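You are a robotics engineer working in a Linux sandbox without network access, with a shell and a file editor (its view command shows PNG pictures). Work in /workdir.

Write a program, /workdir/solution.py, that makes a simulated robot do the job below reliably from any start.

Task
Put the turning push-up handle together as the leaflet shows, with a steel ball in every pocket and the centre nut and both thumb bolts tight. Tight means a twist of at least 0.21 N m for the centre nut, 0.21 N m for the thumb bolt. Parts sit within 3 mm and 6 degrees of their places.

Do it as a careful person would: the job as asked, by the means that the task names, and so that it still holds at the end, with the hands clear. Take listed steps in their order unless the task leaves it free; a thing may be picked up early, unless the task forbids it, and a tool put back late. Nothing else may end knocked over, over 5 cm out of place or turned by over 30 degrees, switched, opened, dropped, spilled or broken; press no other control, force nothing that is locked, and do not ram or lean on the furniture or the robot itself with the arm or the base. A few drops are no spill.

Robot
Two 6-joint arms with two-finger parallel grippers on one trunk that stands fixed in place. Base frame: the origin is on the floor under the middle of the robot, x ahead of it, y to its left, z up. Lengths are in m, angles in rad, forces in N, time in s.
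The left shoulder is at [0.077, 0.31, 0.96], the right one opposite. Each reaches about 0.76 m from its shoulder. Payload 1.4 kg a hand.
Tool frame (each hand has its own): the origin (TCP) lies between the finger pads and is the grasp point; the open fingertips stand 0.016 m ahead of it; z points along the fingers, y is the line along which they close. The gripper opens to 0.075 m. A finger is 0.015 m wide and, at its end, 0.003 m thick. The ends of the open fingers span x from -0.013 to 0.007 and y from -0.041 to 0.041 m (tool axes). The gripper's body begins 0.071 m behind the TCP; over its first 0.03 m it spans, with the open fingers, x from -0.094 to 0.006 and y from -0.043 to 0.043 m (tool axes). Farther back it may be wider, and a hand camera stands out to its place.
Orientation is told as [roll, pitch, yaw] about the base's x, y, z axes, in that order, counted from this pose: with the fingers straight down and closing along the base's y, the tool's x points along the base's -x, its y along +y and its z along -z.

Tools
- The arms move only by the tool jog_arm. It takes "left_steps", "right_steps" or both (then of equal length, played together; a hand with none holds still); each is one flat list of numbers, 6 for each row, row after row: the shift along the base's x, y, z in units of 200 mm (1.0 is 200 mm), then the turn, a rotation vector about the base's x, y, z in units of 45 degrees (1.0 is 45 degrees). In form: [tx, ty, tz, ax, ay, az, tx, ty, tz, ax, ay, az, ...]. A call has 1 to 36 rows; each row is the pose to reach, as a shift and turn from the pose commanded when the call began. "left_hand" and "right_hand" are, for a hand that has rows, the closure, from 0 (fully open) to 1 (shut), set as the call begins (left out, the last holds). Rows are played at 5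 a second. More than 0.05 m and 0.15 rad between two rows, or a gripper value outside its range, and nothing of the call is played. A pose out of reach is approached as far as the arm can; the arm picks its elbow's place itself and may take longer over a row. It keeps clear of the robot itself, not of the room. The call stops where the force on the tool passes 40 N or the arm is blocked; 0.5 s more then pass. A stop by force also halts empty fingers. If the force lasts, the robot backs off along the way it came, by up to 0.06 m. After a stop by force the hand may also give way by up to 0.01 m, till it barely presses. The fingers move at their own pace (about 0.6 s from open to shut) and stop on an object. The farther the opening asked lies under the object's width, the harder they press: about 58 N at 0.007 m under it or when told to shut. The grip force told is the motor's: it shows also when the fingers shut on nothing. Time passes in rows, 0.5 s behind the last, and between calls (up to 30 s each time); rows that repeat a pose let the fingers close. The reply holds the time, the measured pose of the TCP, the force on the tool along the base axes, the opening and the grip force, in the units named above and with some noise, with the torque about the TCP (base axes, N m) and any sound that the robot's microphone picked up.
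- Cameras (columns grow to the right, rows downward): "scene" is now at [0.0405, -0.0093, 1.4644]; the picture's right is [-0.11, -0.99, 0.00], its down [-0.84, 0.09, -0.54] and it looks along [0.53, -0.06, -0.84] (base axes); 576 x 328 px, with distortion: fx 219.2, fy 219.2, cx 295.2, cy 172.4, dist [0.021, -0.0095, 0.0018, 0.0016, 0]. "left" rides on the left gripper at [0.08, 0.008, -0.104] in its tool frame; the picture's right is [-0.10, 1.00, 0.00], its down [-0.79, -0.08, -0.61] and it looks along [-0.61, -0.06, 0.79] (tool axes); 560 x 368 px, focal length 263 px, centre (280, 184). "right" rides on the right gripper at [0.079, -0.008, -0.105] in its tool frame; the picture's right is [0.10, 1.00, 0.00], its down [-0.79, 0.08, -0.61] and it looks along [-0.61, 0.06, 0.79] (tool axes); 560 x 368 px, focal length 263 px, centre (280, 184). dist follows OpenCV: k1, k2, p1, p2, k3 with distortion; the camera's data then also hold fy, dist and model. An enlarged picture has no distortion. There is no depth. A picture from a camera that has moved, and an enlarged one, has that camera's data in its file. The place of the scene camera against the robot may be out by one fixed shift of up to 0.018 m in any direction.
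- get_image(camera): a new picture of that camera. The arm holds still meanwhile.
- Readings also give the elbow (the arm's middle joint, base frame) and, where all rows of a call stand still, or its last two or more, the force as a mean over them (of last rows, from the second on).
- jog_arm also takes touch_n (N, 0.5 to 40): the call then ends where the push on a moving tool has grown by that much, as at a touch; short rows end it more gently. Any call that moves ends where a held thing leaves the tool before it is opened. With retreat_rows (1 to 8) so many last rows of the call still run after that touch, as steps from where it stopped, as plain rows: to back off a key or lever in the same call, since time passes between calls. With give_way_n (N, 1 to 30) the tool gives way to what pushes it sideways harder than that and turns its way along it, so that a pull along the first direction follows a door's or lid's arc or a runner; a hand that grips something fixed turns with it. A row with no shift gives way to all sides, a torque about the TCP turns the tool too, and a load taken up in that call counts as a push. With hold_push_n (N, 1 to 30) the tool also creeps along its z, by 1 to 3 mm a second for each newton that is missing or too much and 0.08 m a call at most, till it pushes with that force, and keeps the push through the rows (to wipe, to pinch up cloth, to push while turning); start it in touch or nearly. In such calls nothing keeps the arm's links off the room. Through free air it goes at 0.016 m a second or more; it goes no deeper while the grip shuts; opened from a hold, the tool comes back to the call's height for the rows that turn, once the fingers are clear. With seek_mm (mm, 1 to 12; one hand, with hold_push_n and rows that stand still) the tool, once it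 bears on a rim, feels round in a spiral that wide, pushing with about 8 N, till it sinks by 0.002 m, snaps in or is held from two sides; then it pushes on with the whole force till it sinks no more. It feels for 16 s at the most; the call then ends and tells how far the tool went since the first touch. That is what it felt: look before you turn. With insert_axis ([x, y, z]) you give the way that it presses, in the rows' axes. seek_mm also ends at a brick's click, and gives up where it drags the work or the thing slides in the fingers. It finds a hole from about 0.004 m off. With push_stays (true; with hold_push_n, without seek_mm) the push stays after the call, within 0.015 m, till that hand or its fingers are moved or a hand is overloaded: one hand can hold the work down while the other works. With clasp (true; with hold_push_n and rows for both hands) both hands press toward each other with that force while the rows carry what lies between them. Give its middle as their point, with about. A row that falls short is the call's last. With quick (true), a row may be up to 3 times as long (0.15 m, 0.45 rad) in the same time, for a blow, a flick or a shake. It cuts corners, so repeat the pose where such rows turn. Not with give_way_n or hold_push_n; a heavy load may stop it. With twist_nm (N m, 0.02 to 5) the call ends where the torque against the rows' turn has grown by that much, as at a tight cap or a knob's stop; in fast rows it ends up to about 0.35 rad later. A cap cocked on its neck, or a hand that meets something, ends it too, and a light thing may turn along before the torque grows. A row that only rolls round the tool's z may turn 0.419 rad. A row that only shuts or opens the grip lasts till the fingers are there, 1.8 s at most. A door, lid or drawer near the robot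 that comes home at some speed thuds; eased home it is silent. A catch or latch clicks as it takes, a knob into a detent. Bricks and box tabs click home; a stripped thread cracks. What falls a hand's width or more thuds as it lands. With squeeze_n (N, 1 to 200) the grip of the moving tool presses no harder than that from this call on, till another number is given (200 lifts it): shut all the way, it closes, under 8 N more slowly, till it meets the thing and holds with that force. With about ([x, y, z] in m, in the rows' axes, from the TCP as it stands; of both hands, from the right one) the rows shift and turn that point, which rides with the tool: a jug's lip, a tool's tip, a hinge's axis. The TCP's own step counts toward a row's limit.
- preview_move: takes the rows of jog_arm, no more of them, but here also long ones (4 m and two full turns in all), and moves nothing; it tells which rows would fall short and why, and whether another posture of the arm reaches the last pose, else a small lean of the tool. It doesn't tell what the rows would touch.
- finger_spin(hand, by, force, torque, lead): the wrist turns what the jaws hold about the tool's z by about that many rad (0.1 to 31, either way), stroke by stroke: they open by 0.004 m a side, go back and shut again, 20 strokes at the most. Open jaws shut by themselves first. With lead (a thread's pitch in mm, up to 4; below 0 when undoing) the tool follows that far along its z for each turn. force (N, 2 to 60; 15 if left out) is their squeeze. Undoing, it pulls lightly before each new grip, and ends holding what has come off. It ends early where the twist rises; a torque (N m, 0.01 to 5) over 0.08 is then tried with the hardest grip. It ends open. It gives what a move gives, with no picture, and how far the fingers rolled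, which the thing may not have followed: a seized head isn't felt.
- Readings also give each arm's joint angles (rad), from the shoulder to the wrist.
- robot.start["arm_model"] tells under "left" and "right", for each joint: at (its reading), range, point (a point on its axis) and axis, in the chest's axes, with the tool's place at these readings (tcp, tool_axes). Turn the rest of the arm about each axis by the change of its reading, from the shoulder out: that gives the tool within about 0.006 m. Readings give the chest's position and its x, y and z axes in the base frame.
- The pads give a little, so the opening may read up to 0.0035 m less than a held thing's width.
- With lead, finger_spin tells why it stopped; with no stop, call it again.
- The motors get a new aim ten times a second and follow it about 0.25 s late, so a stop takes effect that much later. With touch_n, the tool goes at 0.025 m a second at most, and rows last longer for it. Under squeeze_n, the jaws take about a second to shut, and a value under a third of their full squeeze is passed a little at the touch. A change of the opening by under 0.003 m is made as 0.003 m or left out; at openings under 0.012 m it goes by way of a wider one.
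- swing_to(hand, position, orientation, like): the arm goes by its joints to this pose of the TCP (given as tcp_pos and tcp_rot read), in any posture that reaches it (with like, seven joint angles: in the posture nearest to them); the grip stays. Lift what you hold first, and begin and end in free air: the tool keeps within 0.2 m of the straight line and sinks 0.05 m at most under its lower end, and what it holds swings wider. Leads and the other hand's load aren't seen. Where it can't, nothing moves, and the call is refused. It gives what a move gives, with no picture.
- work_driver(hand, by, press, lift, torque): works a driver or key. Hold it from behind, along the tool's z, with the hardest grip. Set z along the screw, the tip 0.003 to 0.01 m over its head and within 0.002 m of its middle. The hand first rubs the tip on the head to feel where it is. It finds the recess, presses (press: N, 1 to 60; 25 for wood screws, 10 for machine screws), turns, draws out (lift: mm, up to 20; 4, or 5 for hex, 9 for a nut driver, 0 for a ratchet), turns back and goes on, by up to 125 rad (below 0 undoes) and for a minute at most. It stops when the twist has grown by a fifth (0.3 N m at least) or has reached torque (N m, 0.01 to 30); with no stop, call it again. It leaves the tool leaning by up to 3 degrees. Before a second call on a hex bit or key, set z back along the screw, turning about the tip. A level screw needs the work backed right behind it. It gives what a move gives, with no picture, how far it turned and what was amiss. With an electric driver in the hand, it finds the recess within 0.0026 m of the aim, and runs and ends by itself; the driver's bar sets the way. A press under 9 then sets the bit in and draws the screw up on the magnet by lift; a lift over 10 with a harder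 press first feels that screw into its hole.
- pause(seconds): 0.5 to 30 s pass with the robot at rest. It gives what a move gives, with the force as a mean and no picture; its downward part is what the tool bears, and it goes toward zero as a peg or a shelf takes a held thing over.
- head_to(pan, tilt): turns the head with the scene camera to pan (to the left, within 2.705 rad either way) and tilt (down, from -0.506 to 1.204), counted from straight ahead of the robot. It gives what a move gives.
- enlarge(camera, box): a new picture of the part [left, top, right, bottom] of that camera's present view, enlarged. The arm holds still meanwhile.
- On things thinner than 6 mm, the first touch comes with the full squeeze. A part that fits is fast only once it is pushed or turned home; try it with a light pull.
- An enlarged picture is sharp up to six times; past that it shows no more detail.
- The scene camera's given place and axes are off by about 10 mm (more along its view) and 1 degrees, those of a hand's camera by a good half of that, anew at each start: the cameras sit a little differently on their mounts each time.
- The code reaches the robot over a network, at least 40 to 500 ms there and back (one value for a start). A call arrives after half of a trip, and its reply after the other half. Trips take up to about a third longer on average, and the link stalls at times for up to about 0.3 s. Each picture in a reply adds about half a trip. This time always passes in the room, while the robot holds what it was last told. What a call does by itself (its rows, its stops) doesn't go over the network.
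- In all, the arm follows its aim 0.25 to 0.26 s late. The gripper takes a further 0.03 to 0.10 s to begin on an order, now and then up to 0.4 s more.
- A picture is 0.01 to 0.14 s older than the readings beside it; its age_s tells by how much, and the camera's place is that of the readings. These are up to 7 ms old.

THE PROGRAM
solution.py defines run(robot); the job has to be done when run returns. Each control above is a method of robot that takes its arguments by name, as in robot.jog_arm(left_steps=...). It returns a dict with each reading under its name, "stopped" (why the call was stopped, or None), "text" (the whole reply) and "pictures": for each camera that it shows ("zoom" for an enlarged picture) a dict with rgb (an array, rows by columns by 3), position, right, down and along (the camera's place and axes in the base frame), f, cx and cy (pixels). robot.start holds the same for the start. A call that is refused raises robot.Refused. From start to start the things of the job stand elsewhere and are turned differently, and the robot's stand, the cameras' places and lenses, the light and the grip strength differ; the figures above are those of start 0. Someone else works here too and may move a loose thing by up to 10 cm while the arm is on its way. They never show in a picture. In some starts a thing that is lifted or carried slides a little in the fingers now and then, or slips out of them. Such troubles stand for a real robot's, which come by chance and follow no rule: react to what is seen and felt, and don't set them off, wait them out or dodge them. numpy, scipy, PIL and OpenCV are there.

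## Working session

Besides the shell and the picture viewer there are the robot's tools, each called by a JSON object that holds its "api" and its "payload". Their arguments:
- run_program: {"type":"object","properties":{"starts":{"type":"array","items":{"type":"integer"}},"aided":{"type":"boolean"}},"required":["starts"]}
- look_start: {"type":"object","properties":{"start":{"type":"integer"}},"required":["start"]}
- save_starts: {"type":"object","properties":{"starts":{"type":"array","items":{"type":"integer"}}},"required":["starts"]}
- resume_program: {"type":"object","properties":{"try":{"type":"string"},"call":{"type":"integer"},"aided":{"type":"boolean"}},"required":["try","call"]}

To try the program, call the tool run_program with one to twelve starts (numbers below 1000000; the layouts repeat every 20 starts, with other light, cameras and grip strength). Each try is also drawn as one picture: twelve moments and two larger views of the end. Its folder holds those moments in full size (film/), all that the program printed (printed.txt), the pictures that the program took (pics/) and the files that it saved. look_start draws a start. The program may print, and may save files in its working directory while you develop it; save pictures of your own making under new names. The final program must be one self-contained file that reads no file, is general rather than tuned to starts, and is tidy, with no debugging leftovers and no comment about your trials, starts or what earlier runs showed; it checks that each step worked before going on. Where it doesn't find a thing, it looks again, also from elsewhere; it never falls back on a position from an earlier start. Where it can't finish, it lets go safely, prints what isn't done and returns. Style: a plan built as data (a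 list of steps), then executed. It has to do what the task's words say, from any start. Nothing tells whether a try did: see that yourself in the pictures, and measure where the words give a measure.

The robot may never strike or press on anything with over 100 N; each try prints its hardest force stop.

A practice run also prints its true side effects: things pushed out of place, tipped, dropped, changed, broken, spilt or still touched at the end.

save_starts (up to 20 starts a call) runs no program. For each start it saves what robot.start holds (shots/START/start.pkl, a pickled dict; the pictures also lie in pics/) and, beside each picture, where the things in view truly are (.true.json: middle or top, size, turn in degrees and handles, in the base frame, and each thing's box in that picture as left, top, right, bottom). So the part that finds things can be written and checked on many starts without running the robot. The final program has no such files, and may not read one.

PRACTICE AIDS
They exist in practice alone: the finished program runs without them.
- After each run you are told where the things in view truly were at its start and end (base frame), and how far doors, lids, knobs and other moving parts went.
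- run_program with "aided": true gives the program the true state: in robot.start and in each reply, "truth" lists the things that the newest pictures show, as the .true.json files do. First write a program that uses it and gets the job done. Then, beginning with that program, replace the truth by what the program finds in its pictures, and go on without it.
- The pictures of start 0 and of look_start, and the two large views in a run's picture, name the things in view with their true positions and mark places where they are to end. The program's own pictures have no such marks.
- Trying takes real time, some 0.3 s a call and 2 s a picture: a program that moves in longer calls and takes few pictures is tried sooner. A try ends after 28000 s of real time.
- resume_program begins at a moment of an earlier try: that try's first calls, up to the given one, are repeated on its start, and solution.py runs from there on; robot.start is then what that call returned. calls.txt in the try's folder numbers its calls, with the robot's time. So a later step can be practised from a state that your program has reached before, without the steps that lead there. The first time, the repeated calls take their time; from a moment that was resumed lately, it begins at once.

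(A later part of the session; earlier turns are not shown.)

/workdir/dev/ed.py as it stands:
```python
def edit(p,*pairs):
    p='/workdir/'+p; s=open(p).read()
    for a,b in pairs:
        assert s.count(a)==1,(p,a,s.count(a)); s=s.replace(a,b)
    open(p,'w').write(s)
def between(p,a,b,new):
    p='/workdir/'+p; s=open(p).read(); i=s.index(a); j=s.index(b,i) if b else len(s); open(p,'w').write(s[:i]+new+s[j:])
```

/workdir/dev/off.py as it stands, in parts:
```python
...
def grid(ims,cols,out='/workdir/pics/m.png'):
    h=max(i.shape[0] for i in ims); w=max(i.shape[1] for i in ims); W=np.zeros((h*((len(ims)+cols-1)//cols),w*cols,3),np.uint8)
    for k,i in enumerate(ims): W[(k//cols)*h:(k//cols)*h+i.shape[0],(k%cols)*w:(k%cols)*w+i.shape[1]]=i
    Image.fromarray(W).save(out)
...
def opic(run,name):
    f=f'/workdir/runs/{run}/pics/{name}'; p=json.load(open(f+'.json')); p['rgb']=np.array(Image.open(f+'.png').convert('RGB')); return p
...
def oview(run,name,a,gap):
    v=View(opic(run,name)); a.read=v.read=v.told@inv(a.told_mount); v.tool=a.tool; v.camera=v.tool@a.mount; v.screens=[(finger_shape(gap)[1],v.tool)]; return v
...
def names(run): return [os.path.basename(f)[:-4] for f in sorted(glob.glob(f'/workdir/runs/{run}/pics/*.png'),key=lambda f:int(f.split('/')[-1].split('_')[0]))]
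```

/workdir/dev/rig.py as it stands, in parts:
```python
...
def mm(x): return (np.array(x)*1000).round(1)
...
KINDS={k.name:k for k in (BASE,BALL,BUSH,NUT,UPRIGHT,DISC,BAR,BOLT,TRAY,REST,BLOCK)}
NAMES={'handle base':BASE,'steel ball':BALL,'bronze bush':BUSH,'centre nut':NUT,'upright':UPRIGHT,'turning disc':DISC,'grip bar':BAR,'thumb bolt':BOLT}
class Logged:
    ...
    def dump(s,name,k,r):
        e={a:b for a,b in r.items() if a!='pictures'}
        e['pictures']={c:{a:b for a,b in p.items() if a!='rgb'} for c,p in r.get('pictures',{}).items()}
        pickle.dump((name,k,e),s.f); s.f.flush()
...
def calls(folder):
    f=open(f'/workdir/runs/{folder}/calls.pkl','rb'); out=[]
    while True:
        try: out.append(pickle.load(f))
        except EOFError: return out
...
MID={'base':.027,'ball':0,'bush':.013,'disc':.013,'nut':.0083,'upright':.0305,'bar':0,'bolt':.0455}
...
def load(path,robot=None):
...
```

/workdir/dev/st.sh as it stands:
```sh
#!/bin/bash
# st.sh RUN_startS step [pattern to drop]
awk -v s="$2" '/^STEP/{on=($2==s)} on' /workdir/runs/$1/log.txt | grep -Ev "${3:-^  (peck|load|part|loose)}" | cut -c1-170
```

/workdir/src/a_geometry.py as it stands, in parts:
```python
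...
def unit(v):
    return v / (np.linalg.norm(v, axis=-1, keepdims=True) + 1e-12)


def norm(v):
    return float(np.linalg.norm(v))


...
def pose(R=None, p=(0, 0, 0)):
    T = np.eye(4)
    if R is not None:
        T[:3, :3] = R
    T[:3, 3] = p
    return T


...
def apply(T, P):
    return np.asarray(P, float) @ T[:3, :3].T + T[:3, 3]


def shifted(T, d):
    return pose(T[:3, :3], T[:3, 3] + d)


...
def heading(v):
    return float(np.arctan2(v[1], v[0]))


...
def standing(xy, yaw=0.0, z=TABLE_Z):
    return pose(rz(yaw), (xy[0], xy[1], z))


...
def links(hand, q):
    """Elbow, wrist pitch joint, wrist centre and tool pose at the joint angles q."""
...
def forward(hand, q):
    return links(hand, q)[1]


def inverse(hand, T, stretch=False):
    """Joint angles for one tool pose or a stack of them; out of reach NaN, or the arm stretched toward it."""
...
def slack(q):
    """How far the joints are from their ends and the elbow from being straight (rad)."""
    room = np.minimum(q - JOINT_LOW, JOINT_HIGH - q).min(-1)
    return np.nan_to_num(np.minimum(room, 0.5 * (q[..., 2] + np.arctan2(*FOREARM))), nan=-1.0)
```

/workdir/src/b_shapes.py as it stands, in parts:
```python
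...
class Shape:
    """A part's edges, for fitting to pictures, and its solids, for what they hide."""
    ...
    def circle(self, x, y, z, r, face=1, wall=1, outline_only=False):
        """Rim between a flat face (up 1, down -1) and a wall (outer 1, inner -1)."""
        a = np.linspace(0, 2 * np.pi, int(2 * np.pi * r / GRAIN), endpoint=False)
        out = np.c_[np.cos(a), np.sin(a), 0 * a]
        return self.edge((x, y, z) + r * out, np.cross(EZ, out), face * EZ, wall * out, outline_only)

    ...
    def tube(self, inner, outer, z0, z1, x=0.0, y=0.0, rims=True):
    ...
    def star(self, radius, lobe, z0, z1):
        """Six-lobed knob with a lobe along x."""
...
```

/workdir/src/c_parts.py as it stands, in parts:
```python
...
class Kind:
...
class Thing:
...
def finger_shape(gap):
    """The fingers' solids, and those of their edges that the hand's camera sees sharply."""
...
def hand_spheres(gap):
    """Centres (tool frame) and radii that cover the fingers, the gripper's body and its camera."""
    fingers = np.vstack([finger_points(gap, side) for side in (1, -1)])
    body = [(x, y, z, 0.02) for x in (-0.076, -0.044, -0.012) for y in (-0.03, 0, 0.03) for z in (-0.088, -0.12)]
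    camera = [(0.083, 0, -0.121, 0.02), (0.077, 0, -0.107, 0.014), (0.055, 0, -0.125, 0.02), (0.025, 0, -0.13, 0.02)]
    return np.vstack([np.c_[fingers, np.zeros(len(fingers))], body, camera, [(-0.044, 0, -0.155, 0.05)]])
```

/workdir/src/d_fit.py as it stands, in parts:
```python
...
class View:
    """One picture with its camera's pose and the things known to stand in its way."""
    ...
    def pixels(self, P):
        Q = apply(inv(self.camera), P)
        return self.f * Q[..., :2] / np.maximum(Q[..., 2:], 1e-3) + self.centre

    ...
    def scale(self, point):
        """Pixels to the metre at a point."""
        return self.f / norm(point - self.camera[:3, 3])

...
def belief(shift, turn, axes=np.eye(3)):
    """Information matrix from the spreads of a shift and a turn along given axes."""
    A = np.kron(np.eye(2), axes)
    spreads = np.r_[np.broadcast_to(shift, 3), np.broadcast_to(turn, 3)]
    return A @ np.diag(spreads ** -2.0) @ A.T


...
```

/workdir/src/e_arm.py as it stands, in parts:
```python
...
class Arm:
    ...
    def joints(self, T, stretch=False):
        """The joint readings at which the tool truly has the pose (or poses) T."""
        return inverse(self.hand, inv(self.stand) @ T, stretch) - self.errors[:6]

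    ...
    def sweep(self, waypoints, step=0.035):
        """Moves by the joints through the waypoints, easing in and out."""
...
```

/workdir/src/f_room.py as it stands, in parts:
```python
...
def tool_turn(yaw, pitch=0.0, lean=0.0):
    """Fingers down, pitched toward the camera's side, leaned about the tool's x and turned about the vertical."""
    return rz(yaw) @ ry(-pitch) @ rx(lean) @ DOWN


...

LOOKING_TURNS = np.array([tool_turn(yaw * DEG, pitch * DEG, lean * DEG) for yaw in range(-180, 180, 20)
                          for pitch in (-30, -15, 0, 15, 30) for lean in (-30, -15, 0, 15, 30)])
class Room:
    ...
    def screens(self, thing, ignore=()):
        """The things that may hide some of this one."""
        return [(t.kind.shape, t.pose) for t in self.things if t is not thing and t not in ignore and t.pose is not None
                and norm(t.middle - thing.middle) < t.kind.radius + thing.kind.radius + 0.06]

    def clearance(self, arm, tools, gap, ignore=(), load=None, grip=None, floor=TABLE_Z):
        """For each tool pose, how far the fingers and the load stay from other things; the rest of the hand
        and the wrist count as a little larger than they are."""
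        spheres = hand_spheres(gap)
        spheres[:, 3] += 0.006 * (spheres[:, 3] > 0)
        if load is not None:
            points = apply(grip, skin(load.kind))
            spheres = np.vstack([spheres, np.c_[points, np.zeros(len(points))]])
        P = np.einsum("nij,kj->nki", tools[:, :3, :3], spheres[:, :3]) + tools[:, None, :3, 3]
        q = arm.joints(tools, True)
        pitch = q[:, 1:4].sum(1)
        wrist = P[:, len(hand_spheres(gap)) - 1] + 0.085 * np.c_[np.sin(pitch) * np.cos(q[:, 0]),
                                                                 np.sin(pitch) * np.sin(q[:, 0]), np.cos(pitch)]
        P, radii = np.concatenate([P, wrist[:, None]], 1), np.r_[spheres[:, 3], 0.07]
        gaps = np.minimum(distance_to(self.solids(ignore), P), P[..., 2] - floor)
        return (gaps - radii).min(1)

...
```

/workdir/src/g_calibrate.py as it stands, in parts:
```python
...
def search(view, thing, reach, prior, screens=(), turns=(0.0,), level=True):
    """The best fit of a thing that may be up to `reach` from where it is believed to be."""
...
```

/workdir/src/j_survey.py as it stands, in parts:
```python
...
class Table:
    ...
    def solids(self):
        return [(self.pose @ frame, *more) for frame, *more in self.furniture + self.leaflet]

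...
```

View /workdir/pics/m.png

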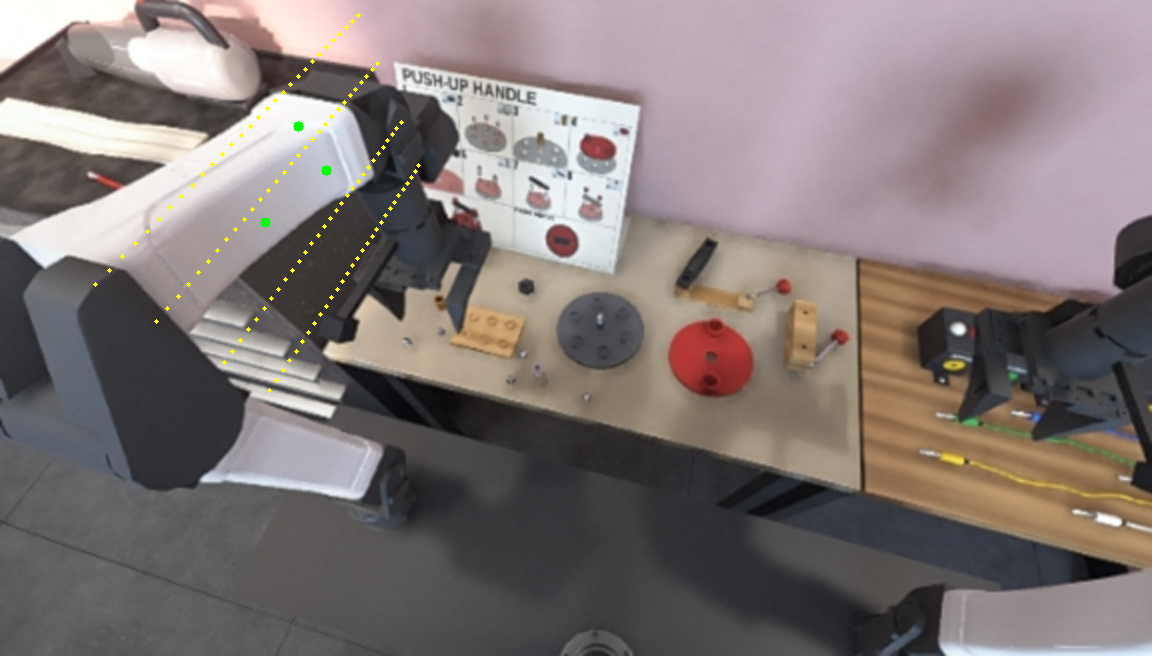

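```bash
cd /workdir; python - <<'E'
exec(open('dev/off.py').read())
C=calls('048_start14'); seen={}
for n,k,r in C[:200]:
    for t in r.get('truth') or []:
        if t['name'] not in NAMES: seen.setdefault(t['name'],t)
for t in seen.values():
    if t['centre'][1]>0: print(t)
b=load('runs/048_start14/step3.pkl')
for T,h,_ in b.table.solids(): print(T[:3,3],h,T[:3,0],T[:3,2])
for n in range(105,122):
    r=C[n][2]
    if 'left_tcp_pos' in r: print(n,mm(r['left_tcp_pos']),r['left_tcp_rot'],r['left_ft_force'],mm(np.reshape(C[n][1].get('left_steps',[0]*6),(-1,6))[[0,min(3,len(C[n][1].get('left_steps',[0]*6))//6-1),-1],:3]*.2).tolist(), [l for l in r['text'].split('\n') if 'leant' in l])
E
```

```text
{'name': 'leaflet', 'centre': [0.654, 0.332, 0.882], 'size': [0.42, 0.155, 0.283], 'yaw': -91.0, 'tilt': 0, 'foot_top_z': [0.74, 1.023]}
[1.247 0.128 1.74 ] [0.5 2.  1. ] [1.    0.004 0.   ] [0. 0. 1.]
[0.832 1.378 0.855] [0.67  0.748 0.115] [1.    0.004 0.   ] [0. 0. 1.]
[ 0.987 -1.135  0.785] [0.525 0.738 0.045] [1.    0.004 0.   ] [0. 0. 1.]
[0.665 0.337 0.879] [0.017 0.212 0.16 ] [ 0.906 -0.015 -0.423] [ 0.423 -0.007  0.906]
[0.66  0.337 0.742] [0.075 0.212 0.002] [ 1.    -0.017  0.   ] [0. 0. 1.]
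106 [424.6 533.1 763.3] [-0.018, 0.023, 0.494] [0.3, -0.8, 0.6] [[-0.4, 0.0, -1.1], [-1.4, 0.1, -4.5], [-4.2, 0.3, -13.4]] ['the left forearm leant on something, up to 6 N']
107 [423.8 533.3 760.9] [-0.018, 0.023, 0.496] [0.4, -0.8, 1.0] [[-0.3, 0.5, -0.9], [-1.0, 2.1, -3.7], [-1.0, 2.1, -3.7]] []
108 [423.3 533.1 757.2] [-0.016, 0.033, 0.495] [-1.6, -1.9, 3.6] [[-0.1, 0.5, -1.1], [-0.2, 1.8, -4.3], [-0.2, 1.8, -4.3]] ['the left forearm leant on something, up to 5 N']
109 [423.4 533.2 757.1] [-0.016, 0.035, 0.495] [-1.3, -2.5, 2.9] [[0.1, 1.0, -0.3], [0.3, 2.0, -0.6], [0.3, 2.0, -0.6]] ['the left forearm leant on something, up to 7 N']
110 [423.5 533.2 757.1] [-0.016, 0.037, 0.497] [-0.1, -1.8, 2.9] [[0.1, 1.0, -0.2], [0.2, 1.9, -0.5], [0.2, 1.9, -0.5]] ['the left forearm leant on something, up to 9 N']
111 [423.1 533.5 756.8] [-0.017, 0.032, 0.498] [-2.7, -4.9, 5.0] [[0.0, 1.0, -0.2], [0.1, 1.9, -0.5], [0.1, 1.9, -0.5]] ['the left forearm leant on something, up to 7 N']
112 [422.6 534.6 757.2] [-0.009, 0.028, 0.497] [1.5, -0.6, 3.1] [[0.0, 0.0, 0.0], [0.0, 0.0, 0.0], [0.0, 0.0, 0.0]] ['the left forearm leant on something, up to 7 N']
113 [422.5 534.5 757.7] [-0.009, 0.028, 0.497] [0.8, -2.0, -0.3] [[0.0, 0.1, 10.0], [0.0, 0.1, 10.0], [0.0, 0.1, 10.0]] ['the left forearm leant on something, up to 7 N']
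114 [414.  530.6 777.5] [-0.011, 0.072, 0.5] [0.5, -1.9, -1.3] [[0.0, 0.1, 10.0], [0.1, 0.3, 30.0], [0.1, 0.3, 30.0]] ['the left forearm leant on something, up to 9 N']
116 [407.3 527.5 804.1] [-0.005, 0.081, 0.501] [1.6, 0.7, -0.1] [[-1.0, -0.6, 7.9], [-12.0, -7.6, 66.5], [27.8, -375.7, 9.0]] ['the left forearm leant on something, up to 17 N']
117 [410.2 528.9 832.2] [-0.005, 0.066, 0.501] [0.9, -1.0, -0.6] [[0.0, 0.1, 10.0], [0.1, 0.3, 30.0], [0.1, 0.3, 30.0]] []
118 [419.6 532.9 815. ] [-0.005, 0.031, 0.496] [1.3, 1.1, -0.1] [[1.7, 0.8, -5.5], [12.8, 6.0, -46.6], [14.1, 6.5, -52.0]] ['the left forearm leant on something, up to 15 N']
119 [419.4 533.  814.9] [-0.005, 0.033, 0.496] [-0.3, 0.0, 0.2] [[0.0, 0.0, 2.0], [0.0, 0.0, 2.0], [0.0, 0.0, 2.0]] []
120 [419.4 532.9 814.9] [-0.005, 0.033, 0.496] [0.8, 1.1, -0.2] [[0.0, 0.0, 0.0], [0.0, 0.0, 0.0], [0.0, 0.0, 0.0]] []
121 [419.1 532.7 841.8] [-0.005, 0.04, 0.495] [0.2, 0.1, -0.5] [[0.1, 0.1, 10.0], [0.2, 0.2, 30.0], [0.2, 0.2, 30.0]] []
```

```bash
cd /workdir; cat > solution.py <<'E'
exec(open('/workdir/dev/rig.py').read())
def run(robot):
    robot=Logged(robot); L,R=Arm(robot,'left'),Arm(robot,'right'); out=[]
    L.sweep([L.joints(PARKED['left'])])
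    def shot(cam,p,span):
        whole=View(robot.get_image(camera=cam)['pictures'][cam]); size=whole.size/np.clip(whole.size[0]/2/(whole.scale(p)*span),1,6)
        c=np.clip(whole.pixels(p)-size/2,0,whole.size-size)
        pic=robot.enlarge(camera=cam,box=np.r_[c,c+size].round(2).tolist())['pictures']['zoom']
        out.append((pic,inverse('right',R.read,True)))
    robot.head_to(pan=0.0,tilt=0.8)
    for p,yaw,pitch in (((0.3,0.05,0.98),0.9,0.0),((0.22,0.1,1.0),1.2,0.9)):
        R.sweep([R.joints(pose(tool_turn(yaw,pitch),p))])
        shot('scene',links('right',inverse('right',R.read,True))[0][2],0.25)
    R.sweep([R.joints(pose(tool_turn(0.3,0),(0.33,-0.2,0.88)))])
    robot.head_to(pan=-0.4,tilt=0.8); shot('scene',links('right',inverse('right',R.read,True))[0][2],0.25)
    T=pose(rz(0.0)@rx(-1.1)@tool_turn(np.pi/2*0,0),(0.36,0.08,1.08))
    q=L.joints(T); print(q,slack(q))
    if slack(q)>0:
        L.sweep([q]); shot('left',links('right',inverse('right',R.read,True))[0][2],0.25)
    pickle.dump(out,open('wrist.pkl','wb'))
E
```

```text
(no output)
```

{"api": "run_program", "payload": {"starts": [0], "aided": true}}

```text
start 0: the program crashed; ended at 4 s after 2 calls; force stops 0; side effects: none; picture: runs/049_start0/film.png
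truly, at the start (base frame, m): handle base middle [0.496, -0.056, 0.767], turned -178.0 degrees; steel ball middle [0.523, 0.119, 0.748], turned -114.0 degrees; steel ball middle [0.511, 0.298, 0.748], turned -3.0 degrees; steel ball middle [0.358, 0.175, 0.748], turned 97.0 degrees; steel ball middle [0.592, 0.349, 0.748], turned -9.0 degrees; steel ball middle [0.381, -0.101, 0.748], turned -12.0 degrees; bronze bush middle [0.564, 0.273, 0.753], turned -140.0 degrees; turning disc middle [0.393, -0.304, 0.753], turned -101.0 degrees; grip bar middle [0.69, -0.342, 0.756], turned 179.0 degrees; upright middle [0.359, 0.226, 0.77], turned -38.0 degrees; upright middle [0.372, 0.315, 0.77], turned -49.0 degrees; centre nut middle [0.546, 0.215, 0.748], turned 9.0 degrees; thumb bolt middle [0.535, -0.245, 0.749], turned -174.0 degrees; thumb bolt middle [0.703, -0.183, 0.749], turned 167.0 degrees; pencil middle [0.42, 0.7, 0.964], turned -100.0 degrees; top accessory chest drawer middle [0.465, 0.82, 0.863], slid to 0.0 (shut 0.0, open 0.375)
truly, at the end (base frame, m): handle base middle [0.496, -0.056, 0.767], turned -178.0 degrees; steel ball middle [0.523, 0.119, 0.748], turned -114.0 degrees; steel ball middle [0.511, 0.298, 0.748], turned -3.0 degrees; steel ball middle [0.358, 0.175, 0.748], turned 97.0 degrees; steel ball middle [0.592, 0.349, 0.748], turned -9.0 degrees; steel ball middle [0.381, -0.101, 0.748], turned -12.0 degrees; bronze bush middle [0.564, 0.273, 0.753], turned -140.0 degrees; turning disc middle [0.393, -0.304, 0.753], turned -101.0 degrees; grip bar middle [0.69, -0.342, 0.756], turned 179.0 degrees; upright middle [0.359, 0.226, 0.77], turned -38.0 degrees; upright middle [0.372, 0.315, 0.77], turned -49.0 degrees; centre nut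 middle [0.546, 0.215, 0.748], turned 9.0 degrees; thumb bolt middle [0.535, -0.245, 0.749], turned -174.0 degrees; thumb bolt middle [0.703, -0.183, 0.749], turned 167.0 degrees; pencil middle [0.42, 0.7, 0.964], turned -100.0 degrees
truly, parts that move: top accessory chest drawer slides from 0 (shut) to 375 (open) mm: 0 at the start, 0 to 0 on the way, 0 at the end
  r = _umath_linalg.det(a, signature=signature)
Traceback (most recent call last):
  File "solution.py", line 12, in run
    R.sweep([R.joints(pose(tool_turn(yaw,pitch),p))])
    ~~~~~~~^^^^^^^^^^^^^^^^^^^^^^^^^^^^^^^^^^^^^^^^^^
  File "/workdir/src/e_arm.py", line 109, in sweep
    pace = np.max([(norm(x[:3]) / step, norm(x[3:]) / 0.125) for x in map(offset, way, way[1:])])
                                                                      ~~~^^^^^^^^^^^^^^^^^^^^^^
  File "/workdir/src/a_geometry.py", line 92, in offset
    return np.r_[B[:3, 3] - A[:3, 3], rotvec(B[:3, :3] @ A[:3, :3].T)]
                                      ~~~~~~^^^^^^^^^^^^^^^^^^^^^^^^^
  File "/workdir/src/a_geometry.py", line 43, in rotvec
    return Rotation.from_matrix(R).as_rotvec()
           ~~~~~~~~~~~~~~~~~~~~^^^
  File "scipy/spatial/transform/_rotation.pyx", line 1159, in scipy.spatial.transform._rotation.Rotation.from_matrix
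numpy.linalg.LinAlgError: SVD did not converge
```

```bash
cd /workdir; cat > solution.py <<'E'
exec(open('/workdir/dev/rig.py').read())
def run(robot):
    robot=Logged(robot); L,R=Arm(robot,'left'),Arm(robot,'right'); out=[]
    L.sweep([L.joints(PARKED['left'])])
    def shot(cam,p,span):
        whole=View(robot.get_image(camera=cam)['pictures'][cam]); size=whole.size/np.clip(whole.size[0]/2/(whole.scale(p)*span),1,6)
        c=np.clip(whole.pixels(p)-size/2,0,whole.size-size)
        pic=robot.enlarge(camera=cam,box=np.r_[c,c+size].round(2).tolist())['pictures']['zoom']
        out.append((pic,inverse('right',R.read,True)))
    robot.head_to(pan=0.0,tilt=0.8)
    for q in ([0.95,0.85,-0.55,-0.3,0,0],[1.0,0.95,-0.45,-1.5,0,0]):
        R.sweep([np.array(q)])
        shot('scene',links('right',inverse('right',R.read,True))[0][2],0.22)
    R.sweep([np.array([0.3,0.6,-0.3,-0.3,0,0])])
    robot.head_to(pan=-0.4,tilt=0.8); shot('scene',links('right',inverse('right',R.read,True))[0][2],0.22)
    L.sweep([np.array([-0.35,0.2,-0.2,-0.4,-1.1,1.5])]); shot('left',links('right',inverse('right',R.read,True))[0][2],0.22)
    pickle.dump(out,open('wrist.pkl','wb'))
E
python - <<'E'
exec(open('/workdir/dev/rig.py').read())
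for q in ([0.95,0.85,-0.55,-0.3,0,0],[1.0,0.95,-0.45,-1.5,0,0],[0.3,0.6,-0.3,-0.3,0,0]): print(links('right',np.array(q))[0][2],forward('right',np.array(q))[:3,3])
for r in (-1.1,1.1):
  for y in (1.5,-1.5):
    T=forward('left',np.array([-0.35,0.2,-0.2,-0.4,r,y])); print(r,y,T[:3,3],T[:3,:3]@[-.61,0,.79])
E
```

```text
[0.333 0.082 1.045] [0.308 0.047 0.879]
[0.352 0.155 1.009] [0.415 0.253 0.882]
[ 0.462 -0.176  1.089] [ 0.42  -0.189  0.923]
-1.1 1.5 [0.338 0.019 1.176] [ 0.22  -0.536 -0.813]
-1.1 -1.5 [0.38  0.046 1.104] [-0.366 -0.91   0.186]
1.1 1.5 [0.468 0.287 1.104] [0.306 0.932 0.186]
1.1 -1.5 [0.454 0.335 1.176] [ 0.514  0.268 -0.813]
```

{"api": "run_program", "payload": {"starts": [0], "aided": true}}

```text
start 0: the program ran to its end; ended at 27 s after 15 calls; force stops 0; side effects: none; picture: runs/050_start0/film.png
truly, at the start (base frame, m): handle base middle [0.496, -0.056, 0.767], turned -178.0 degrees; steel ball middle [0.523, 0.119, 0.748], turned -114.0 degrees; steel ball middle [0.511, 0.298, 0.748], turned -3.0 degrees; steel ball middle [0.358, 0.175, 0.748], turned 97.0 degrees; steel ball middle [0.592, 0.349, 0.748], turned -9.0 degrees; steel ball middle [0.381, -0.101, 0.748], turned -12.0 degrees; bronze bush middle [0.564, 0.273, 0.753], turned -140.0 degrees; turning disc middle [0.393, -0.304, 0.753], turned -101.0 degrees; grip bar middle [0.69, -0.342, 0.756], turned 179.0 degrees; upright middle [0.359, 0.226, 0.77], turned -38.0 degrees; upright middle [0.372, 0.315, 0.77], turned -49.0 degrees; centre nut middle [0.546, 0.215, 0.748], turned 9.0 degrees; thumb bolt middle [0.535, -0.245, 0.749], turned -174.0 degrees; thumb bolt middle [0.703, -0.183, 0.749], turned 167.0 degrees; pencil middle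 [0.42, 0.7, 0.964], turned -100.0 degrees; top accessory chest drawer middle [0.465, 0.82, 0.863], slid to 0.0 (shut 0.0, open 0.375)
truly, at the end (base frame, m): handle base middle [0.496, -0.056, 0.767], turned -178.0 degrees; steel ball middle [0.511, 0.298, 0.748], turned -3.0 degrees; steel ball middle [0.358, 0.175, 0.748], turned 97.0 degrees; steel ball middle [0.381, -0.101, 0.748], turned -12.0 degrees; bronze bush middle [0.564, 0.273, 0.753], turned -140.0 degrees; turning disc middle [0.393, -0.304, 0.753], turned -101.0 degrees; grip bar middle [0.69, -0.342, 0.756], turned 179.0 degrees; upright middle [0.359, 0.226, 0.77], turned -38.0 degrees; upright middle [0.372, 0.315, 0.77], turned -49.0 degrees; centre nut middle [0.546, 0.215, 0.748], turned 9.0 degrees; thumb bolt middle [0.535, -0.245, 0.749], turned -174.0 degrees; thumb bolt middle [0.703, -0.183, 0.749], turned 167.0 degrees; leaflet middle [0.712, 0.143, 0.882], turned -88.0 degrees
truly, parts that move: top accessory chest drawer slides from 0 (shut) to 375 (open) mm: 0 at the start, 0 to 0 on the way, 0 at the end
```

```bash
cd /workdir; cat > dev/t35.py <<'E'
exec(open('dev/off.py').read())
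ims=[]
for pic,q in pickle.load(open('runs/050_start0/wrist.pkl','rb')):
    v=View(pic); im=(255*(v.rgb/255.)**.6).astype(np.uint8); pts,T=links('right',q)
    R=rz(q[0])@ry(q[1]+q[2]+q[3])
    for p in list(pts)+[T[:3,3]]: cv2.circle(im,tuple(v.pixels(p).astype(int).tolist()),3,(0,255,0),-1)
    for d in (-.1,-.05,.05,.1): cv2.circle(im,tuple(v.pixels(pts[2]+d*R[:,0]).astype(int).tolist()),2,(255,255,0),-1)
    for d in (-.05,.05): cv2.circle(im,tuple(v.pixels(pts[2]+d*R[:,1]).astype(int).tolist()),2,(0,255,255),-1)
    ims.append(im)
grid(ims,2)
E
python dev/t35.py
```

```text
(no output)
```

View /workdir/pics/m.png

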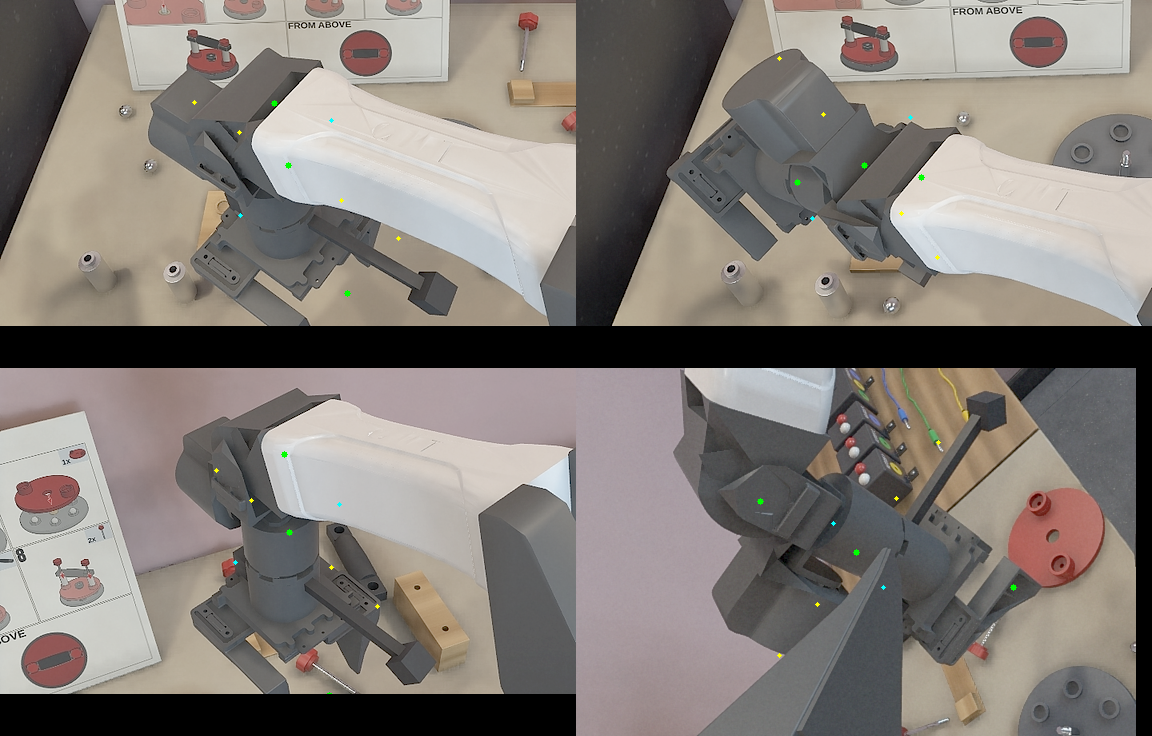

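```bash
cd /workdir; python - <<'E'
exec(open('dev/ed.py').read())
edit('src/f_room.py',
("""        pitch = q[:, 1:4].sum(1)
        wrist = P[:, len(hand_spheres(gap)) - 1] + 0.085 * np.c_[np.sin(pitch) * np.cos(q[:, 0]),
                                                                 np.sin(pitch) * np.sin(q[:, 0]), np.cos(pitch)]
        P, radii = np.concatenate([P, wrist[:, None]], 1), np.r_[spheres[:, 3], 0.07]
""","""        link = Rotation.from_euler("ZY", np.c_[q[:, 0], q[:, 1:4].sum(1)]).as_matrix()
        wrist = P[:, len(hand_spheres(gap)) - 1, None] + np.einsum("nij,kj->nki", link, WRIST_SPHERES[:, :3])
        P, radii = np.concatenate([P, wrist], 1), np.r_[spheres[:, 3], WRIST_SPHERES[:, 3]]
"""),
("LOOKING_TURNS =","WRIST_SPHERES = np.array([(0, 0, 0.085, 0.065), (0.07, 0, 0.025, 0.05), (-0.1, 0, 0.09, 0.06)])\nLOOKING_TURNS ="))
E
dev/st.sh 048_start17 12 '^  (peck|load)' | head -22; dev/st.sh 048_start12 12 '^  (peck|load)' | head -14;  dev/st.sh 048_start16 12 '^  (peck|load)' | head -14
```

```text
STEP 12 put the nut on the stud @call 358 t=696
 take nut [0.507 0.317 0.748] left cost 0.64 [20, 20] [30. 44.] 0
  loose nut 0.94 146 [-1.8  1.1  1.3  0.8  0.6 62.8]
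  loose nut 0.82 204 [ 0.1  0.8 -0.5  1.9  0.1  4.8]
  part disc 0.88 492 [  0.7  -2.    0.9  -2.8  -0.8 -13.6]
  LOOK nut at [-0.2  2.4 24.1] err fwd/side/up [-1.9 -0.1  0.4] sight 45 tilt 0.2
  part disc 0.88 519 [ 0.4  0.3 -0.2 -2.4 -0.8  0.1]
  LOOK nut at [-1.2 -1.3  1.3] err fwd/side/up [-2.7 -0.6  0.6] sight 51 tilt 0.1
  part disc 0.87 523 [ 1.3  1.5  0.3 -2.8 -0.8  3.1]
  LOOK nut at [-1.7 -1.5  1.2] err fwd/side/up [-2.2 -0.2  0.5] sight 51 tilt 0.1
  part disc 0.89 436 [-0.5 -0.3 -0.2 -2.7 -0.9 -1. ]
  LOOK nut at [-2.2  2.2  1.5] err fwd/side/up [-3.  -0.3  0.8] sight 51 tilt 0.7
  part disc 0.88 426 [ 0.3  0.1 -0.1 -2.2 -0.5  0.1]
  LOOK nut at [-2.2  1.2  1.3] err fwd/side/up [-2.3 -0.9  0.6] sight 51 tilt 0.2
  part disc 0.9 430 [ 0.1 -0.2  0.1 -2.2  0.   0.9]
  LOOK nut at [-1.7  1.5  1.3] err fwd/side/up [-2.2 -0.3  0.6] sight 51 tilt 0.4
  part disc 0.89 431 [-0.9 -0.8 -0.1 -2.3 -0.8 -1.1]
  LOOK nut at [-0.4  2.7 -5.3] err fwd/side/up [-2.1 -0.   1. ] sight 53 tilt 0.7
  part nut 0.87 204 [  0.4   3.9   1.8   0.9  -0.9 -31.2]
put the nut on the stud: the nut doesn't sit in its place
  survey base [ 0.442 -0.063  0.752] weak {'nut': 0.06} missing ['nut'] built 9
  look round [0.377 0.043 0.74 ] [('nut', 0.27, True), ('nut', 0.0, False), ('nut', 0.0, False), ('nut', 0.0, False)]
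STEP 12 put the nut on the stud @call 550 t=1076
 take nut [0.323 0.016 0.748] right cost 0.18 [0, 0] [30. 44.] 0
  loose nut 0.96 137 [ -1.6  -2.1   3.   -1.    0.6 -35.5]
  loose nut 0.92 203 [ 0.3 -0.4  0.2 -2.1  1.1 -1.3]
  part disc 0.96 357 [ 1.1 -1.5 -0.8  2.   3.2 -2.9]
  LOOK nut at [-2.   2.9 27.5] err fwd/side/up [-2.2 -0.3  1.8] sight 30 tilt 0.3
  part disc 0.92 372 [-0.7  0.4 -0.1  3.9  3.7  1.9]
  LOOK nut at [1.2 0.4 1.9] err fwd/side/up [-1.7  0.6  1.2] sight 36 tilt 0.4
  part disc 0.92 370 [-1.4  1.3  0.7  3.7  4.7  2.7]
  LOOK nut at [-0.1 -2.5 -5.6] err fwd/side/up [-1.5 -0.   1.7] sight 38 tilt 0.3
  part nut 0.92 203 [ 1.1 -3.7  1.7 -4.6  1.4 -0.4]
put the nut on the stud: the nut doesn't sit in its place
  survey base [ 0.453 -0.063  0.752] weak {'nut': 0.08} missing ['nut'] built 9
  look round [0.391 0.04  0.74 ] [('nut', 0.26, True), ('nut', 0.0, False), ('nut', 0.0, False), ('nut', 0.0, False)]
STEP 12 put the nut on the stud @call 351 t=591
 take nut [0.457 0.294 0.748] left cost 0.64 [20, 20] [30. 44.] 0
  loose nut 0.93 145 [ -3.6  -0.2   2.6   1.1   0.1 -18.1]
  loose nut 0.86 218 [-0.5 -0.1 -0.3  3.   0.1  0.7]
  part disc 0.92 461 [-0.4 -1.   0.1 -0.8  0.9 -2.7]
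  LOOK nut at [ 1.4  1.8 24.1] err fwd/side/up [-2.3 -0.4  0.4] sight 45 tilt 0.3
  part disc 0.91 476 [ 0.5  1.2 -0.5 -1.4  1.7  2.8]
  LOOK nut at [-0.8  0.2  1. ] err fwd/side/up [-2.1 -0.8  0.3] sight 53 tilt 0.1
  part disc 0.91 484 [ 0.5  0.4 -0.1 -0.4  1.6  0.8]
  LOOK nut at [-0.4  1.9  0.3] err fwd/side/up [-1.6 -0.7  0.6] sight 53 tilt 0.1
  part disc 0.94 398 [-0.4  0.1  0.4 -1.7  1.9  0.2]
  LOOK nut at [-0.3  2.7 -7.7] err fwd/side/up [-3.   0.4  0.6] sight 56 tilt 0.2
  part nut 0.86 218 [ 0.1  2.8  1.1 -0.1  0.3 -1.1]
  TRUTH base[0,0,27] bush[0,0,25] disc[-1,0,41] nut[0,0,54]
```

```bash
cd /workdir; python - <<'E'
exec(open('dev/rig.py').read())
C=calls('048_start16'); seen={}
for t in C[0][2]['truth']+C[5][2]['truth']+C[-3][2]['truth']:
    if t['name'] in NAMES: seen.setdefault(t['name'],t)
for t in seen.values(): print(t)
E
grep -h "LOOK bolt" runs/04[48]_start*/log.txt | awk 'NR%3==0' | cut -c1-120 | head -20; dev/st.sh 048_start16 17 '^  (peck)' | head -30
```

```text
{'name': 'handle base', 'centre': [0.471, -0.042, 0.767], 'size': [0.16, 0.16, 0.054], 'yaw': -7.0, 'tilt': 0, 'foot_top_z': [0.74, 0.794]}
{'name': 'steel ball', 'centre': [0.359, 0.374, 0.748], 'size': [0.016, 0.016, 0.016], 'yaw': -29.0, 'tilt': 0, 'foot_top_z': [0.74, 0.756]}
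{'name': 'bronze bush', 'centre': [0.547, 0.174, 0.753], 'size': [0.02, 0.02, 0.026], 'yaw': -21.0, 'tilt': 0, 'foot_top_z': [0.74, 0.766]}
{'name': 'turning disc', 'centre': [0.424, -0.267, 0.753], 'size': [0.148, 0.148, 0.026], 'yaw': -80.0, 'tilt': 0, 'foot_top_z': [0.74, 0.766]}
{'name': 'upright', 'centre': [0.585, 0.131, 0.77], 'size': [0.022, 0.022, 0.061], 'yaw': -24.0, 'tilt': 0, 'foot_top_z': [0.74, 0.801]}
{'name': 'centre nut', 'centre': [0.458, 0.292, 0.748], 'size': [0.031, 0.031, 0.017], 'yaw': 108.0, 'tilt': 0, 'foot_top_z': [0.74, 0.757]}
{'name': 'thumb bolt', 'centre': [0.543, -0.442, 0.752], 'size': [0.029, 0.029, 0.091], 'yaw': 70.0, 'tilt': 85, 'foot_top_z': [0.733, 0.77]}
{'name': 'grip bar', 'centre': [0.707, -0.309, 0.756], 'size': [0.14, 0.033, 0.033], 'yaw': -118.0, 'tilt': 0, 'foot_top_z': [0.74, 0.773]}
  LOOK bolt at [-0.7  0.3 -2.9] err fwd/side/up [ 0.1 -0.6  3.9] sight 11 tilt 0.8
  LOOK bolt at [ 1.  -1.3 -3.8] err fwd/side/up [-0.4 -1.4  3. ] sight 11 tilt 0.5
  LOOK bolt at [ 0.9 -0.3 -5. ] err fwd/side/up [-0.9 -0.6  1.8] sight 11 tilt 0.7
  LOOK bolt at [ 7.4 -4.8  7.3] err fwd/side/up [-2.1  0.2  1.1] sight 13 tilt 7.5
  LOOK bolt at [-1.1  1.5  1.9] err fwd/side/up [1.2 0.3 1.7] sight 11 tilt 0.5
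  LOOK bolt at [-1.5  1.4  1.7] err fwd/side/up [-0.2  0.   2.5] sight 10 tilt 0.3
  LOOK bolt at [-1.3  0.9 -8.7] err fwd/side/up [-0.1 -0.6  2.1] sight 11 tilt 0.6
STEP 17 put the first bolt in @call 675 t=1176
 take bolt [ 0.537 -0.44   0.749] right cost 2.66 [28, 55] [29. 43.] 0
  loose bolt 0.86 155 [ -0.7  -2.6   2.2 -14.3 -30.5  70.9]
  loose bolt 0.84 190 [ -0.1   0.9   3.9  29.7 -13.3   5. ]
  load 0.92 201 [  0.2  -2.3  -2.7 -49.8 -48.4  -4.2] 0.0281
  load 0.92 195 [ 0.7 -0.4 -0.  -4.1 -8.3  1.1] 0.0281
  part bar 0.81 318 [-0.5 -1.2  0.7  0.4 -1.4 -3.3]
  LOOK bolt at [-1.1  1.6 18.6] err fwd/side/up [ 0.4 -0.4  1.8] sight 10 tilt 0.2
  load 0.92 193 [ 0.2  0.2  0.   2.1 -2.9  0.4] 0.0281
  part bar 0.81 236 [ 0.4 -1.3 -0.3 -0.5  0.2 -7.2]
  LOOK bolt at [-1.1  1.5  1.9] err fwd/side/up [1.2 0.3 1.7] sight 11 tilt 0.5
  load 0.92 191 [ 0.  -0.3 -0.  -3.3 -0.2 -0.4] 0.028
  part bar 0.83 313 [-0.5  1.6  0.2 -0.5 -1.7  1.7]
  LOOK bolt at [-1.  -0.6  1.8] err fwd/side/up [ 0.6 -0.   2.6] sight 10 tilt 0.2
  load 0.91 189 [ 0.  -0.2 -0.  -2.8 -0.4 -1.4] 0.028
  part bar 0.81 320 [ 0.1  0.1  0.1 -0.8 -0.9 -1.4]
  LOOK bolt at [-1.7  1.8  1.8] err fwd/side/up [ 1.3 -0.2  2.6] sight 11 tilt 0.2
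  load 0.9 174 [-0.  -0.2 -0.1 -1.9  0.6 -2.2] 0.028
  part bar 0.83 237 [ 0.4  0.3 -0.3 -0.6  0.2 -1.6]
  LOOK bolt at [-1.5  1.4  1.7] err fwd/side/up [-0.2  0.   2.5] sight 10 tilt 0.3
  load 0.92 188 [ 0.   0.2  0.1  2.2 -0.4  2.1] 0.028
  part bar 0.84 324 [-0.2  0.6  0.3  0.1 -0.6 -1.3]
  LOOK bolt at [0.1 1.4 1.8] err fwd/side/up [ 0.9 -0.   2.6] sight 10 tilt 0.3
  load 0.9 211 [-1.8  1.1 -0.4 15.  22.2  0.2] 0.028
  part bar 0.83 235 [ 0.4 -0.5  0.1 -0.3 -0.8 -1.3]
  LOOK bolt at [-2.3  3.5  1.4] err fwd/side/up [-0.4 -0.6  2.2] sight 11 tilt 1.3
  load 0.84 209 [ 0.1 -0.1 -0.1 -0.7 -0.6 -1. ] 0.028
  part bar 0.83 323 [-1.2  0.2  0.1 -0.1 -2.2  8.2]
  LOOK bolt at [-1.3  0.9 -8.7] err fwd/side/up [-0.1 -0.6  2.1] sight 11 tilt 0.6
  part bolt 0.88 176 [  0.8   0.5   3.    2.    0.2 974.4]
```

```bash
cd /workdir; cat >> dev/off.py <<'E'
def picmap(run,C=None):
    """call number -> picture name"""
    C=C or calls(run); N=[n for n in names(run) if not n.startswith('000')]; out={}; i=0
    for n,(name,k,r) in enumerate(C):
        if n and r.get('pictures'):
            for c,p in r['pictures'].items():
                while i<len(N):
                    j=json.load(open(f'/workdir/runs/{run}/pics/{N[i]}.json')); i+=1
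                    if np.allclose(j['position'],p['position']) and abs(j['cx']-p['cx'])<.01 and abs(j['f']-p['f'])<.1: out[n]=N[i-1]; break
    return out
def stepcalls(run):
    return {int(l.split()[1]):int(l.split('@call ')[1].split()[0]) for l in open(f'/workdir/runs/{run}/log.txt') if l.startswith('STEP')}
def cview(run,C,PM,n,bench):
    h=C[n][1]['camera']; a=bench.arms[h=='right']; gap=next(C[m][2][h+'_finger_gap'] for m in range(n,-1,-1) if h+'_finger_gap' in C[m][2])
    return oview(run,PM[n],a,gap),a
E
cat > dev/t36.py <<'E'
# collects pairs (load view, part view) with start poses, for model checks
exec(open('dev/off.py').read())
out=[]
for run in sys.argv[1:]:
    C=calls(run); PM=picmap(run,C); S=stepcalls(run)
    for step,kind,pk in ((9,BUSH,'base'),(10,DISC,'base'),(12,NUT,'disc'),(14,UPRIGHT,'disc'),(15,UPRIGHT,'disc'),(17,BOLT,'bar'),(19,BOLT,'bar')):
        if step not in S: continue
        b=load(f'runs/{run}/step{step}.pkl'); got=0; part=b.handle[pk]
        for n in range(S[step],min(S.get(step+1,len(C)),S[step]+90,len(C)-1)):
            if not(C[n][0]==C[n+1][0]=='enlarge' and C[n][1]['camera']==C[n+1][1]['camera']!='scene' and C[n-1][0]=='jog_arm') or n not in PM or n+1 not in PM: continue
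            v,a=cview(run,C,PM,n,b); w,_=cview(run,C,PM,n+1,b); tr=C[n+1][2]['truth']
            tp=[t for t in tr if NAMES.get(t['name']) is part.kind]; tl=[t for t in tr if NAMES.get(t['name']) is kind]
            if not tp or not tl: continue
            tl=min(tl,key=lambda t:norm(np.array(t['centre'])-v.tool[:3,3])); d=np.array(tl['centre'])-tp[0]['centre']
            if norm(d[:2])>.07 or tl['tilt']>1 or norm(np.array(tl['centre'])-v.tool[:3,3])>.07: continue
            c=apply(part.pose,MID[pk]*EZ)+d; yaw=heading(v.tool[:3,0]) if kind is not DISC else tl['yaw']*DEG
            T=standing(c,yaw,c[2]-MID[kind.name]); w.screens.append((kind.shape,T))
            f=search(w,part,.01,belief(.003,(.005,.005,.03)),b.room.screens(part))
            if f.quality<.75: continue
            T=shifted(T,(f.pose-part.pose)[:3,3])
            out.append((run,n,kind.name,PM[n],v.camera,v.tool,a.gap if 0 else next(C[m][2][a.hand+'_finger_gap'] for m in range(n,-1,-1) if a.hand+'_finger_gap' in C[m][2]),T)); got+=1
            if got>=3: break
pickle.dump(out,open('dev/pairs.pkl','wb')); print({k:sum(o[2]==k for o in out) for k in KINDS})
E
time python dev/t36.py 044_start0 044_start10 048_start{10,11,12,14,16,17,18,2}
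cat > dev/t37.py <<'E'
exec(open('dev/off.py').read())
PAIRS=pickle.load(open('dev/pairs.pkl','rb'))
def check(name,shape):
    E=[]
    for run,n,k,pic,cam,tool,gap,T in PAIRS:
        if k!=name: continue
        v=View(opic(run,pic),cam,[(finger_shape(gap)[1],tool)]); th=Thing(Kind(k,shape,KINDS[k].solids,KINDS[k].height,.02,6),T)
        f=search(v,th,.004,belief(.005,(.02,.02,.3)),turns=(0,.35,.7) if k in('nut','bolt') else (0,),level=False)
        if f.quality<.75: continue
        p=apply(T,MID[k]*EZ); e=apply(f.pose,MID[k]*EZ)-p; s=unit(p-cam[:3,3]); side=unit(np.cross(EZ,s)); E.append([f.quality,np.degrees(np.arccos(-s[2])),*mm([e@s,e@side,e@np.cross(s,side)])])
    E=np.array(E); print(name,len(E),'q,sight,along,side,across',E.mean(0),E.std(0)[2:])
if __name__=='__main__' and len(sys.argv)<2:
    for k in ('bush','disc','nut','upright','bolt'): check(k,KINDS[k].shape)
E
time python dev/t37.py
```

```text
Traceback (most recent call last):
  File "/workdir/dev/t36.py", line 5, in <module>
    C=calls(run); PM=picmap(run,C); S=stepcalls(run)
                                      ~~~~~~~~~^^^^^
  File "<string>", line 34, in stepcalls
FileNotFoundError: [Errno 2] No such file or directory: '/workdir/runs/044_start0/log.txt'

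real	0m1.400s
user	0m1.213s
sys	0m0.160s
Traceback (most recent call last):
  File "/workdir/dev/t37.py", line 2, in <module>
    PAIRS=pickle.load(open('dev/pairs.pkl','rb'))
                      ~~~~^^^^^^^^^^^^^^^^^^^^^^
FileNotFoundError: [Errno 2] No such file or directory: 'dev/pairs.pkl'

real	0m0.635s
user	0m0.766s
sys	0m0.063s
```

```bash
cd /workdir; ls runs/*/log.txt | tr '\n' ' ' | cut -c1-600; time python dev/t36.py 048_start{10,11,12,14,16,17,18,2}; time python dev/t37.py
```

```text
runs/048_start10/log.txt runs/048_start11/log.txt runs/048_start12/log.txt runs/048_start13/log.txt runs/048_start14/log.txt runs/048_start15/log.txt runs/048_start16/log.txt runs/048_start17/log.txt runs/048_start18/log.txt runs/048_start19/log.txt runs/048_start2/log.txt runs/048_start5/log.txt 
{'base': 0, 'ball': 0, 'bush': 19, 'nut': 20, 'upright': 8, 'disc': 20, 'bar': 0, 'bolt': 4, 'tray': 0, 'rest': 0, 'block': 0}
bush 19 q,sight,along,side,across [ 0.881 37.395  0.905 -0.005  0.105] [0.612 0.519 0.522]
disc 20 q,sight,along,side,across [ 0.901 48.972  0.35  -0.38   0.105] [0.353 0.326 0.267]
nut 20 q,sight,along,side,across [ 0.85  42.834 -1.91  -0.1   -0.615] [0.431 0.524 0.357]
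upright 8 q,sight,along,side,across [ 0.88  39.765 -1.1    0.463 -0.075] [0.594 0.45  0.346]
bolt 4 q,sight,along,side,across [ 0.899 13.168 -1.575 -0.05   0.925] [0.554 0.25  0.622]
real	0m13.732s
user	0m12.021s
sys	0m0.433s

real	0m6.562s
user	0m6.522s
sys	0m0.232s
```

```bash
cd /workdir; cat > /tmp/t.py <<'E'
import sys; sys.argv=['x','y']
exec(open('dev/t37.py').read())
for R,l,z0,z1,h in ((.0149,.0009,.0052,.0162,.004),(.0149,.0008,.005,.016,.004),(.0149,.0009,.0047,.0162,.0042),(.0149,.001,.0055,.016,.004)):
    print(R,l,z0,z1,h,end=' '); check('nut',Shape().star(R,l,z0,z1).circle(0,0,z1,h,1,-1))
for R,l in ((.01392,.0008),(.01392,.0009)):
    check('bolt',Shape().star(R,l,0.0794,BOLT_LENGTH).tube(0,0.0104,BOLT_SHANK,0.0794).tube(0,0.0028,0.002,BOLT_SHANK,rims=False).circle(0,0,0.0004,0.0015,-1))
for r in (.0109,.011): check('upright',Shape().tube(0,r,0,SHOULDER).tube(0.00365,0.0061,SHOULDER,SPIGOT_TOP))
for r,i in ((.00983,.00646),(.0099,.0064)): check('bush',Shape().tube(i,r,0,0.026))
E
python /tmp/t.py
```

```text
0.0149 0.0009 0.0052 0.0162 0.004 nut 20 q,sight,along,side,across [ 0.846 42.834 -0.155 -0.1   -0.265] [0.375 0.531 0.347]
0.0149 0.0008 0.005 0.016 0.004 nut 20 q,sight,along,side,across [ 0.823 42.834 -0.52  -0.1   -0.14 ] [0.364 0.553 0.35 ]
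0.0149 0.0009 0.0047 0.0162 0.0042 nut 15 q,sight,along,side,across [ 0.816 40.06   0.66  -0.033 -0.173] [0.504 0.545 0.347]
0.0149 0.001 0.0055 0.016 0.004 nut 14 q,sight,along,side,across [ 0.815 37.533 -1.257  0.057 -0.221] [0.657 0.526 0.369]
bolt 4 q,sight,along,side,across [ 0.898 13.168 -0.175 -0.05   1.025] [0.554 0.25  0.61 ]
bolt 4 q,sight,along,side,across [ 0.895 13.168 -0.2   -0.05   1.025] [0.495 0.25  0.657]
upright 8 q,sight,along,side,across [ 0.843 39.765 -0.6    0.475 -0.025] [0.548 0.466 0.349]
upright 8 q,sight,along,side,across [ 0.823 39.765  0.062  0.5    0.037] [0.648 0.48  0.35 ]
bush 19 q,sight,along,side,across [ 0.87  37.395  0.279  0.005  0.084] [0.752 0.523 0.502]
bush 11 q,sight,along,side,across [ 0.833 45.084  1.264 -0.091  0.082] [0.464 0.429 0.552]
```

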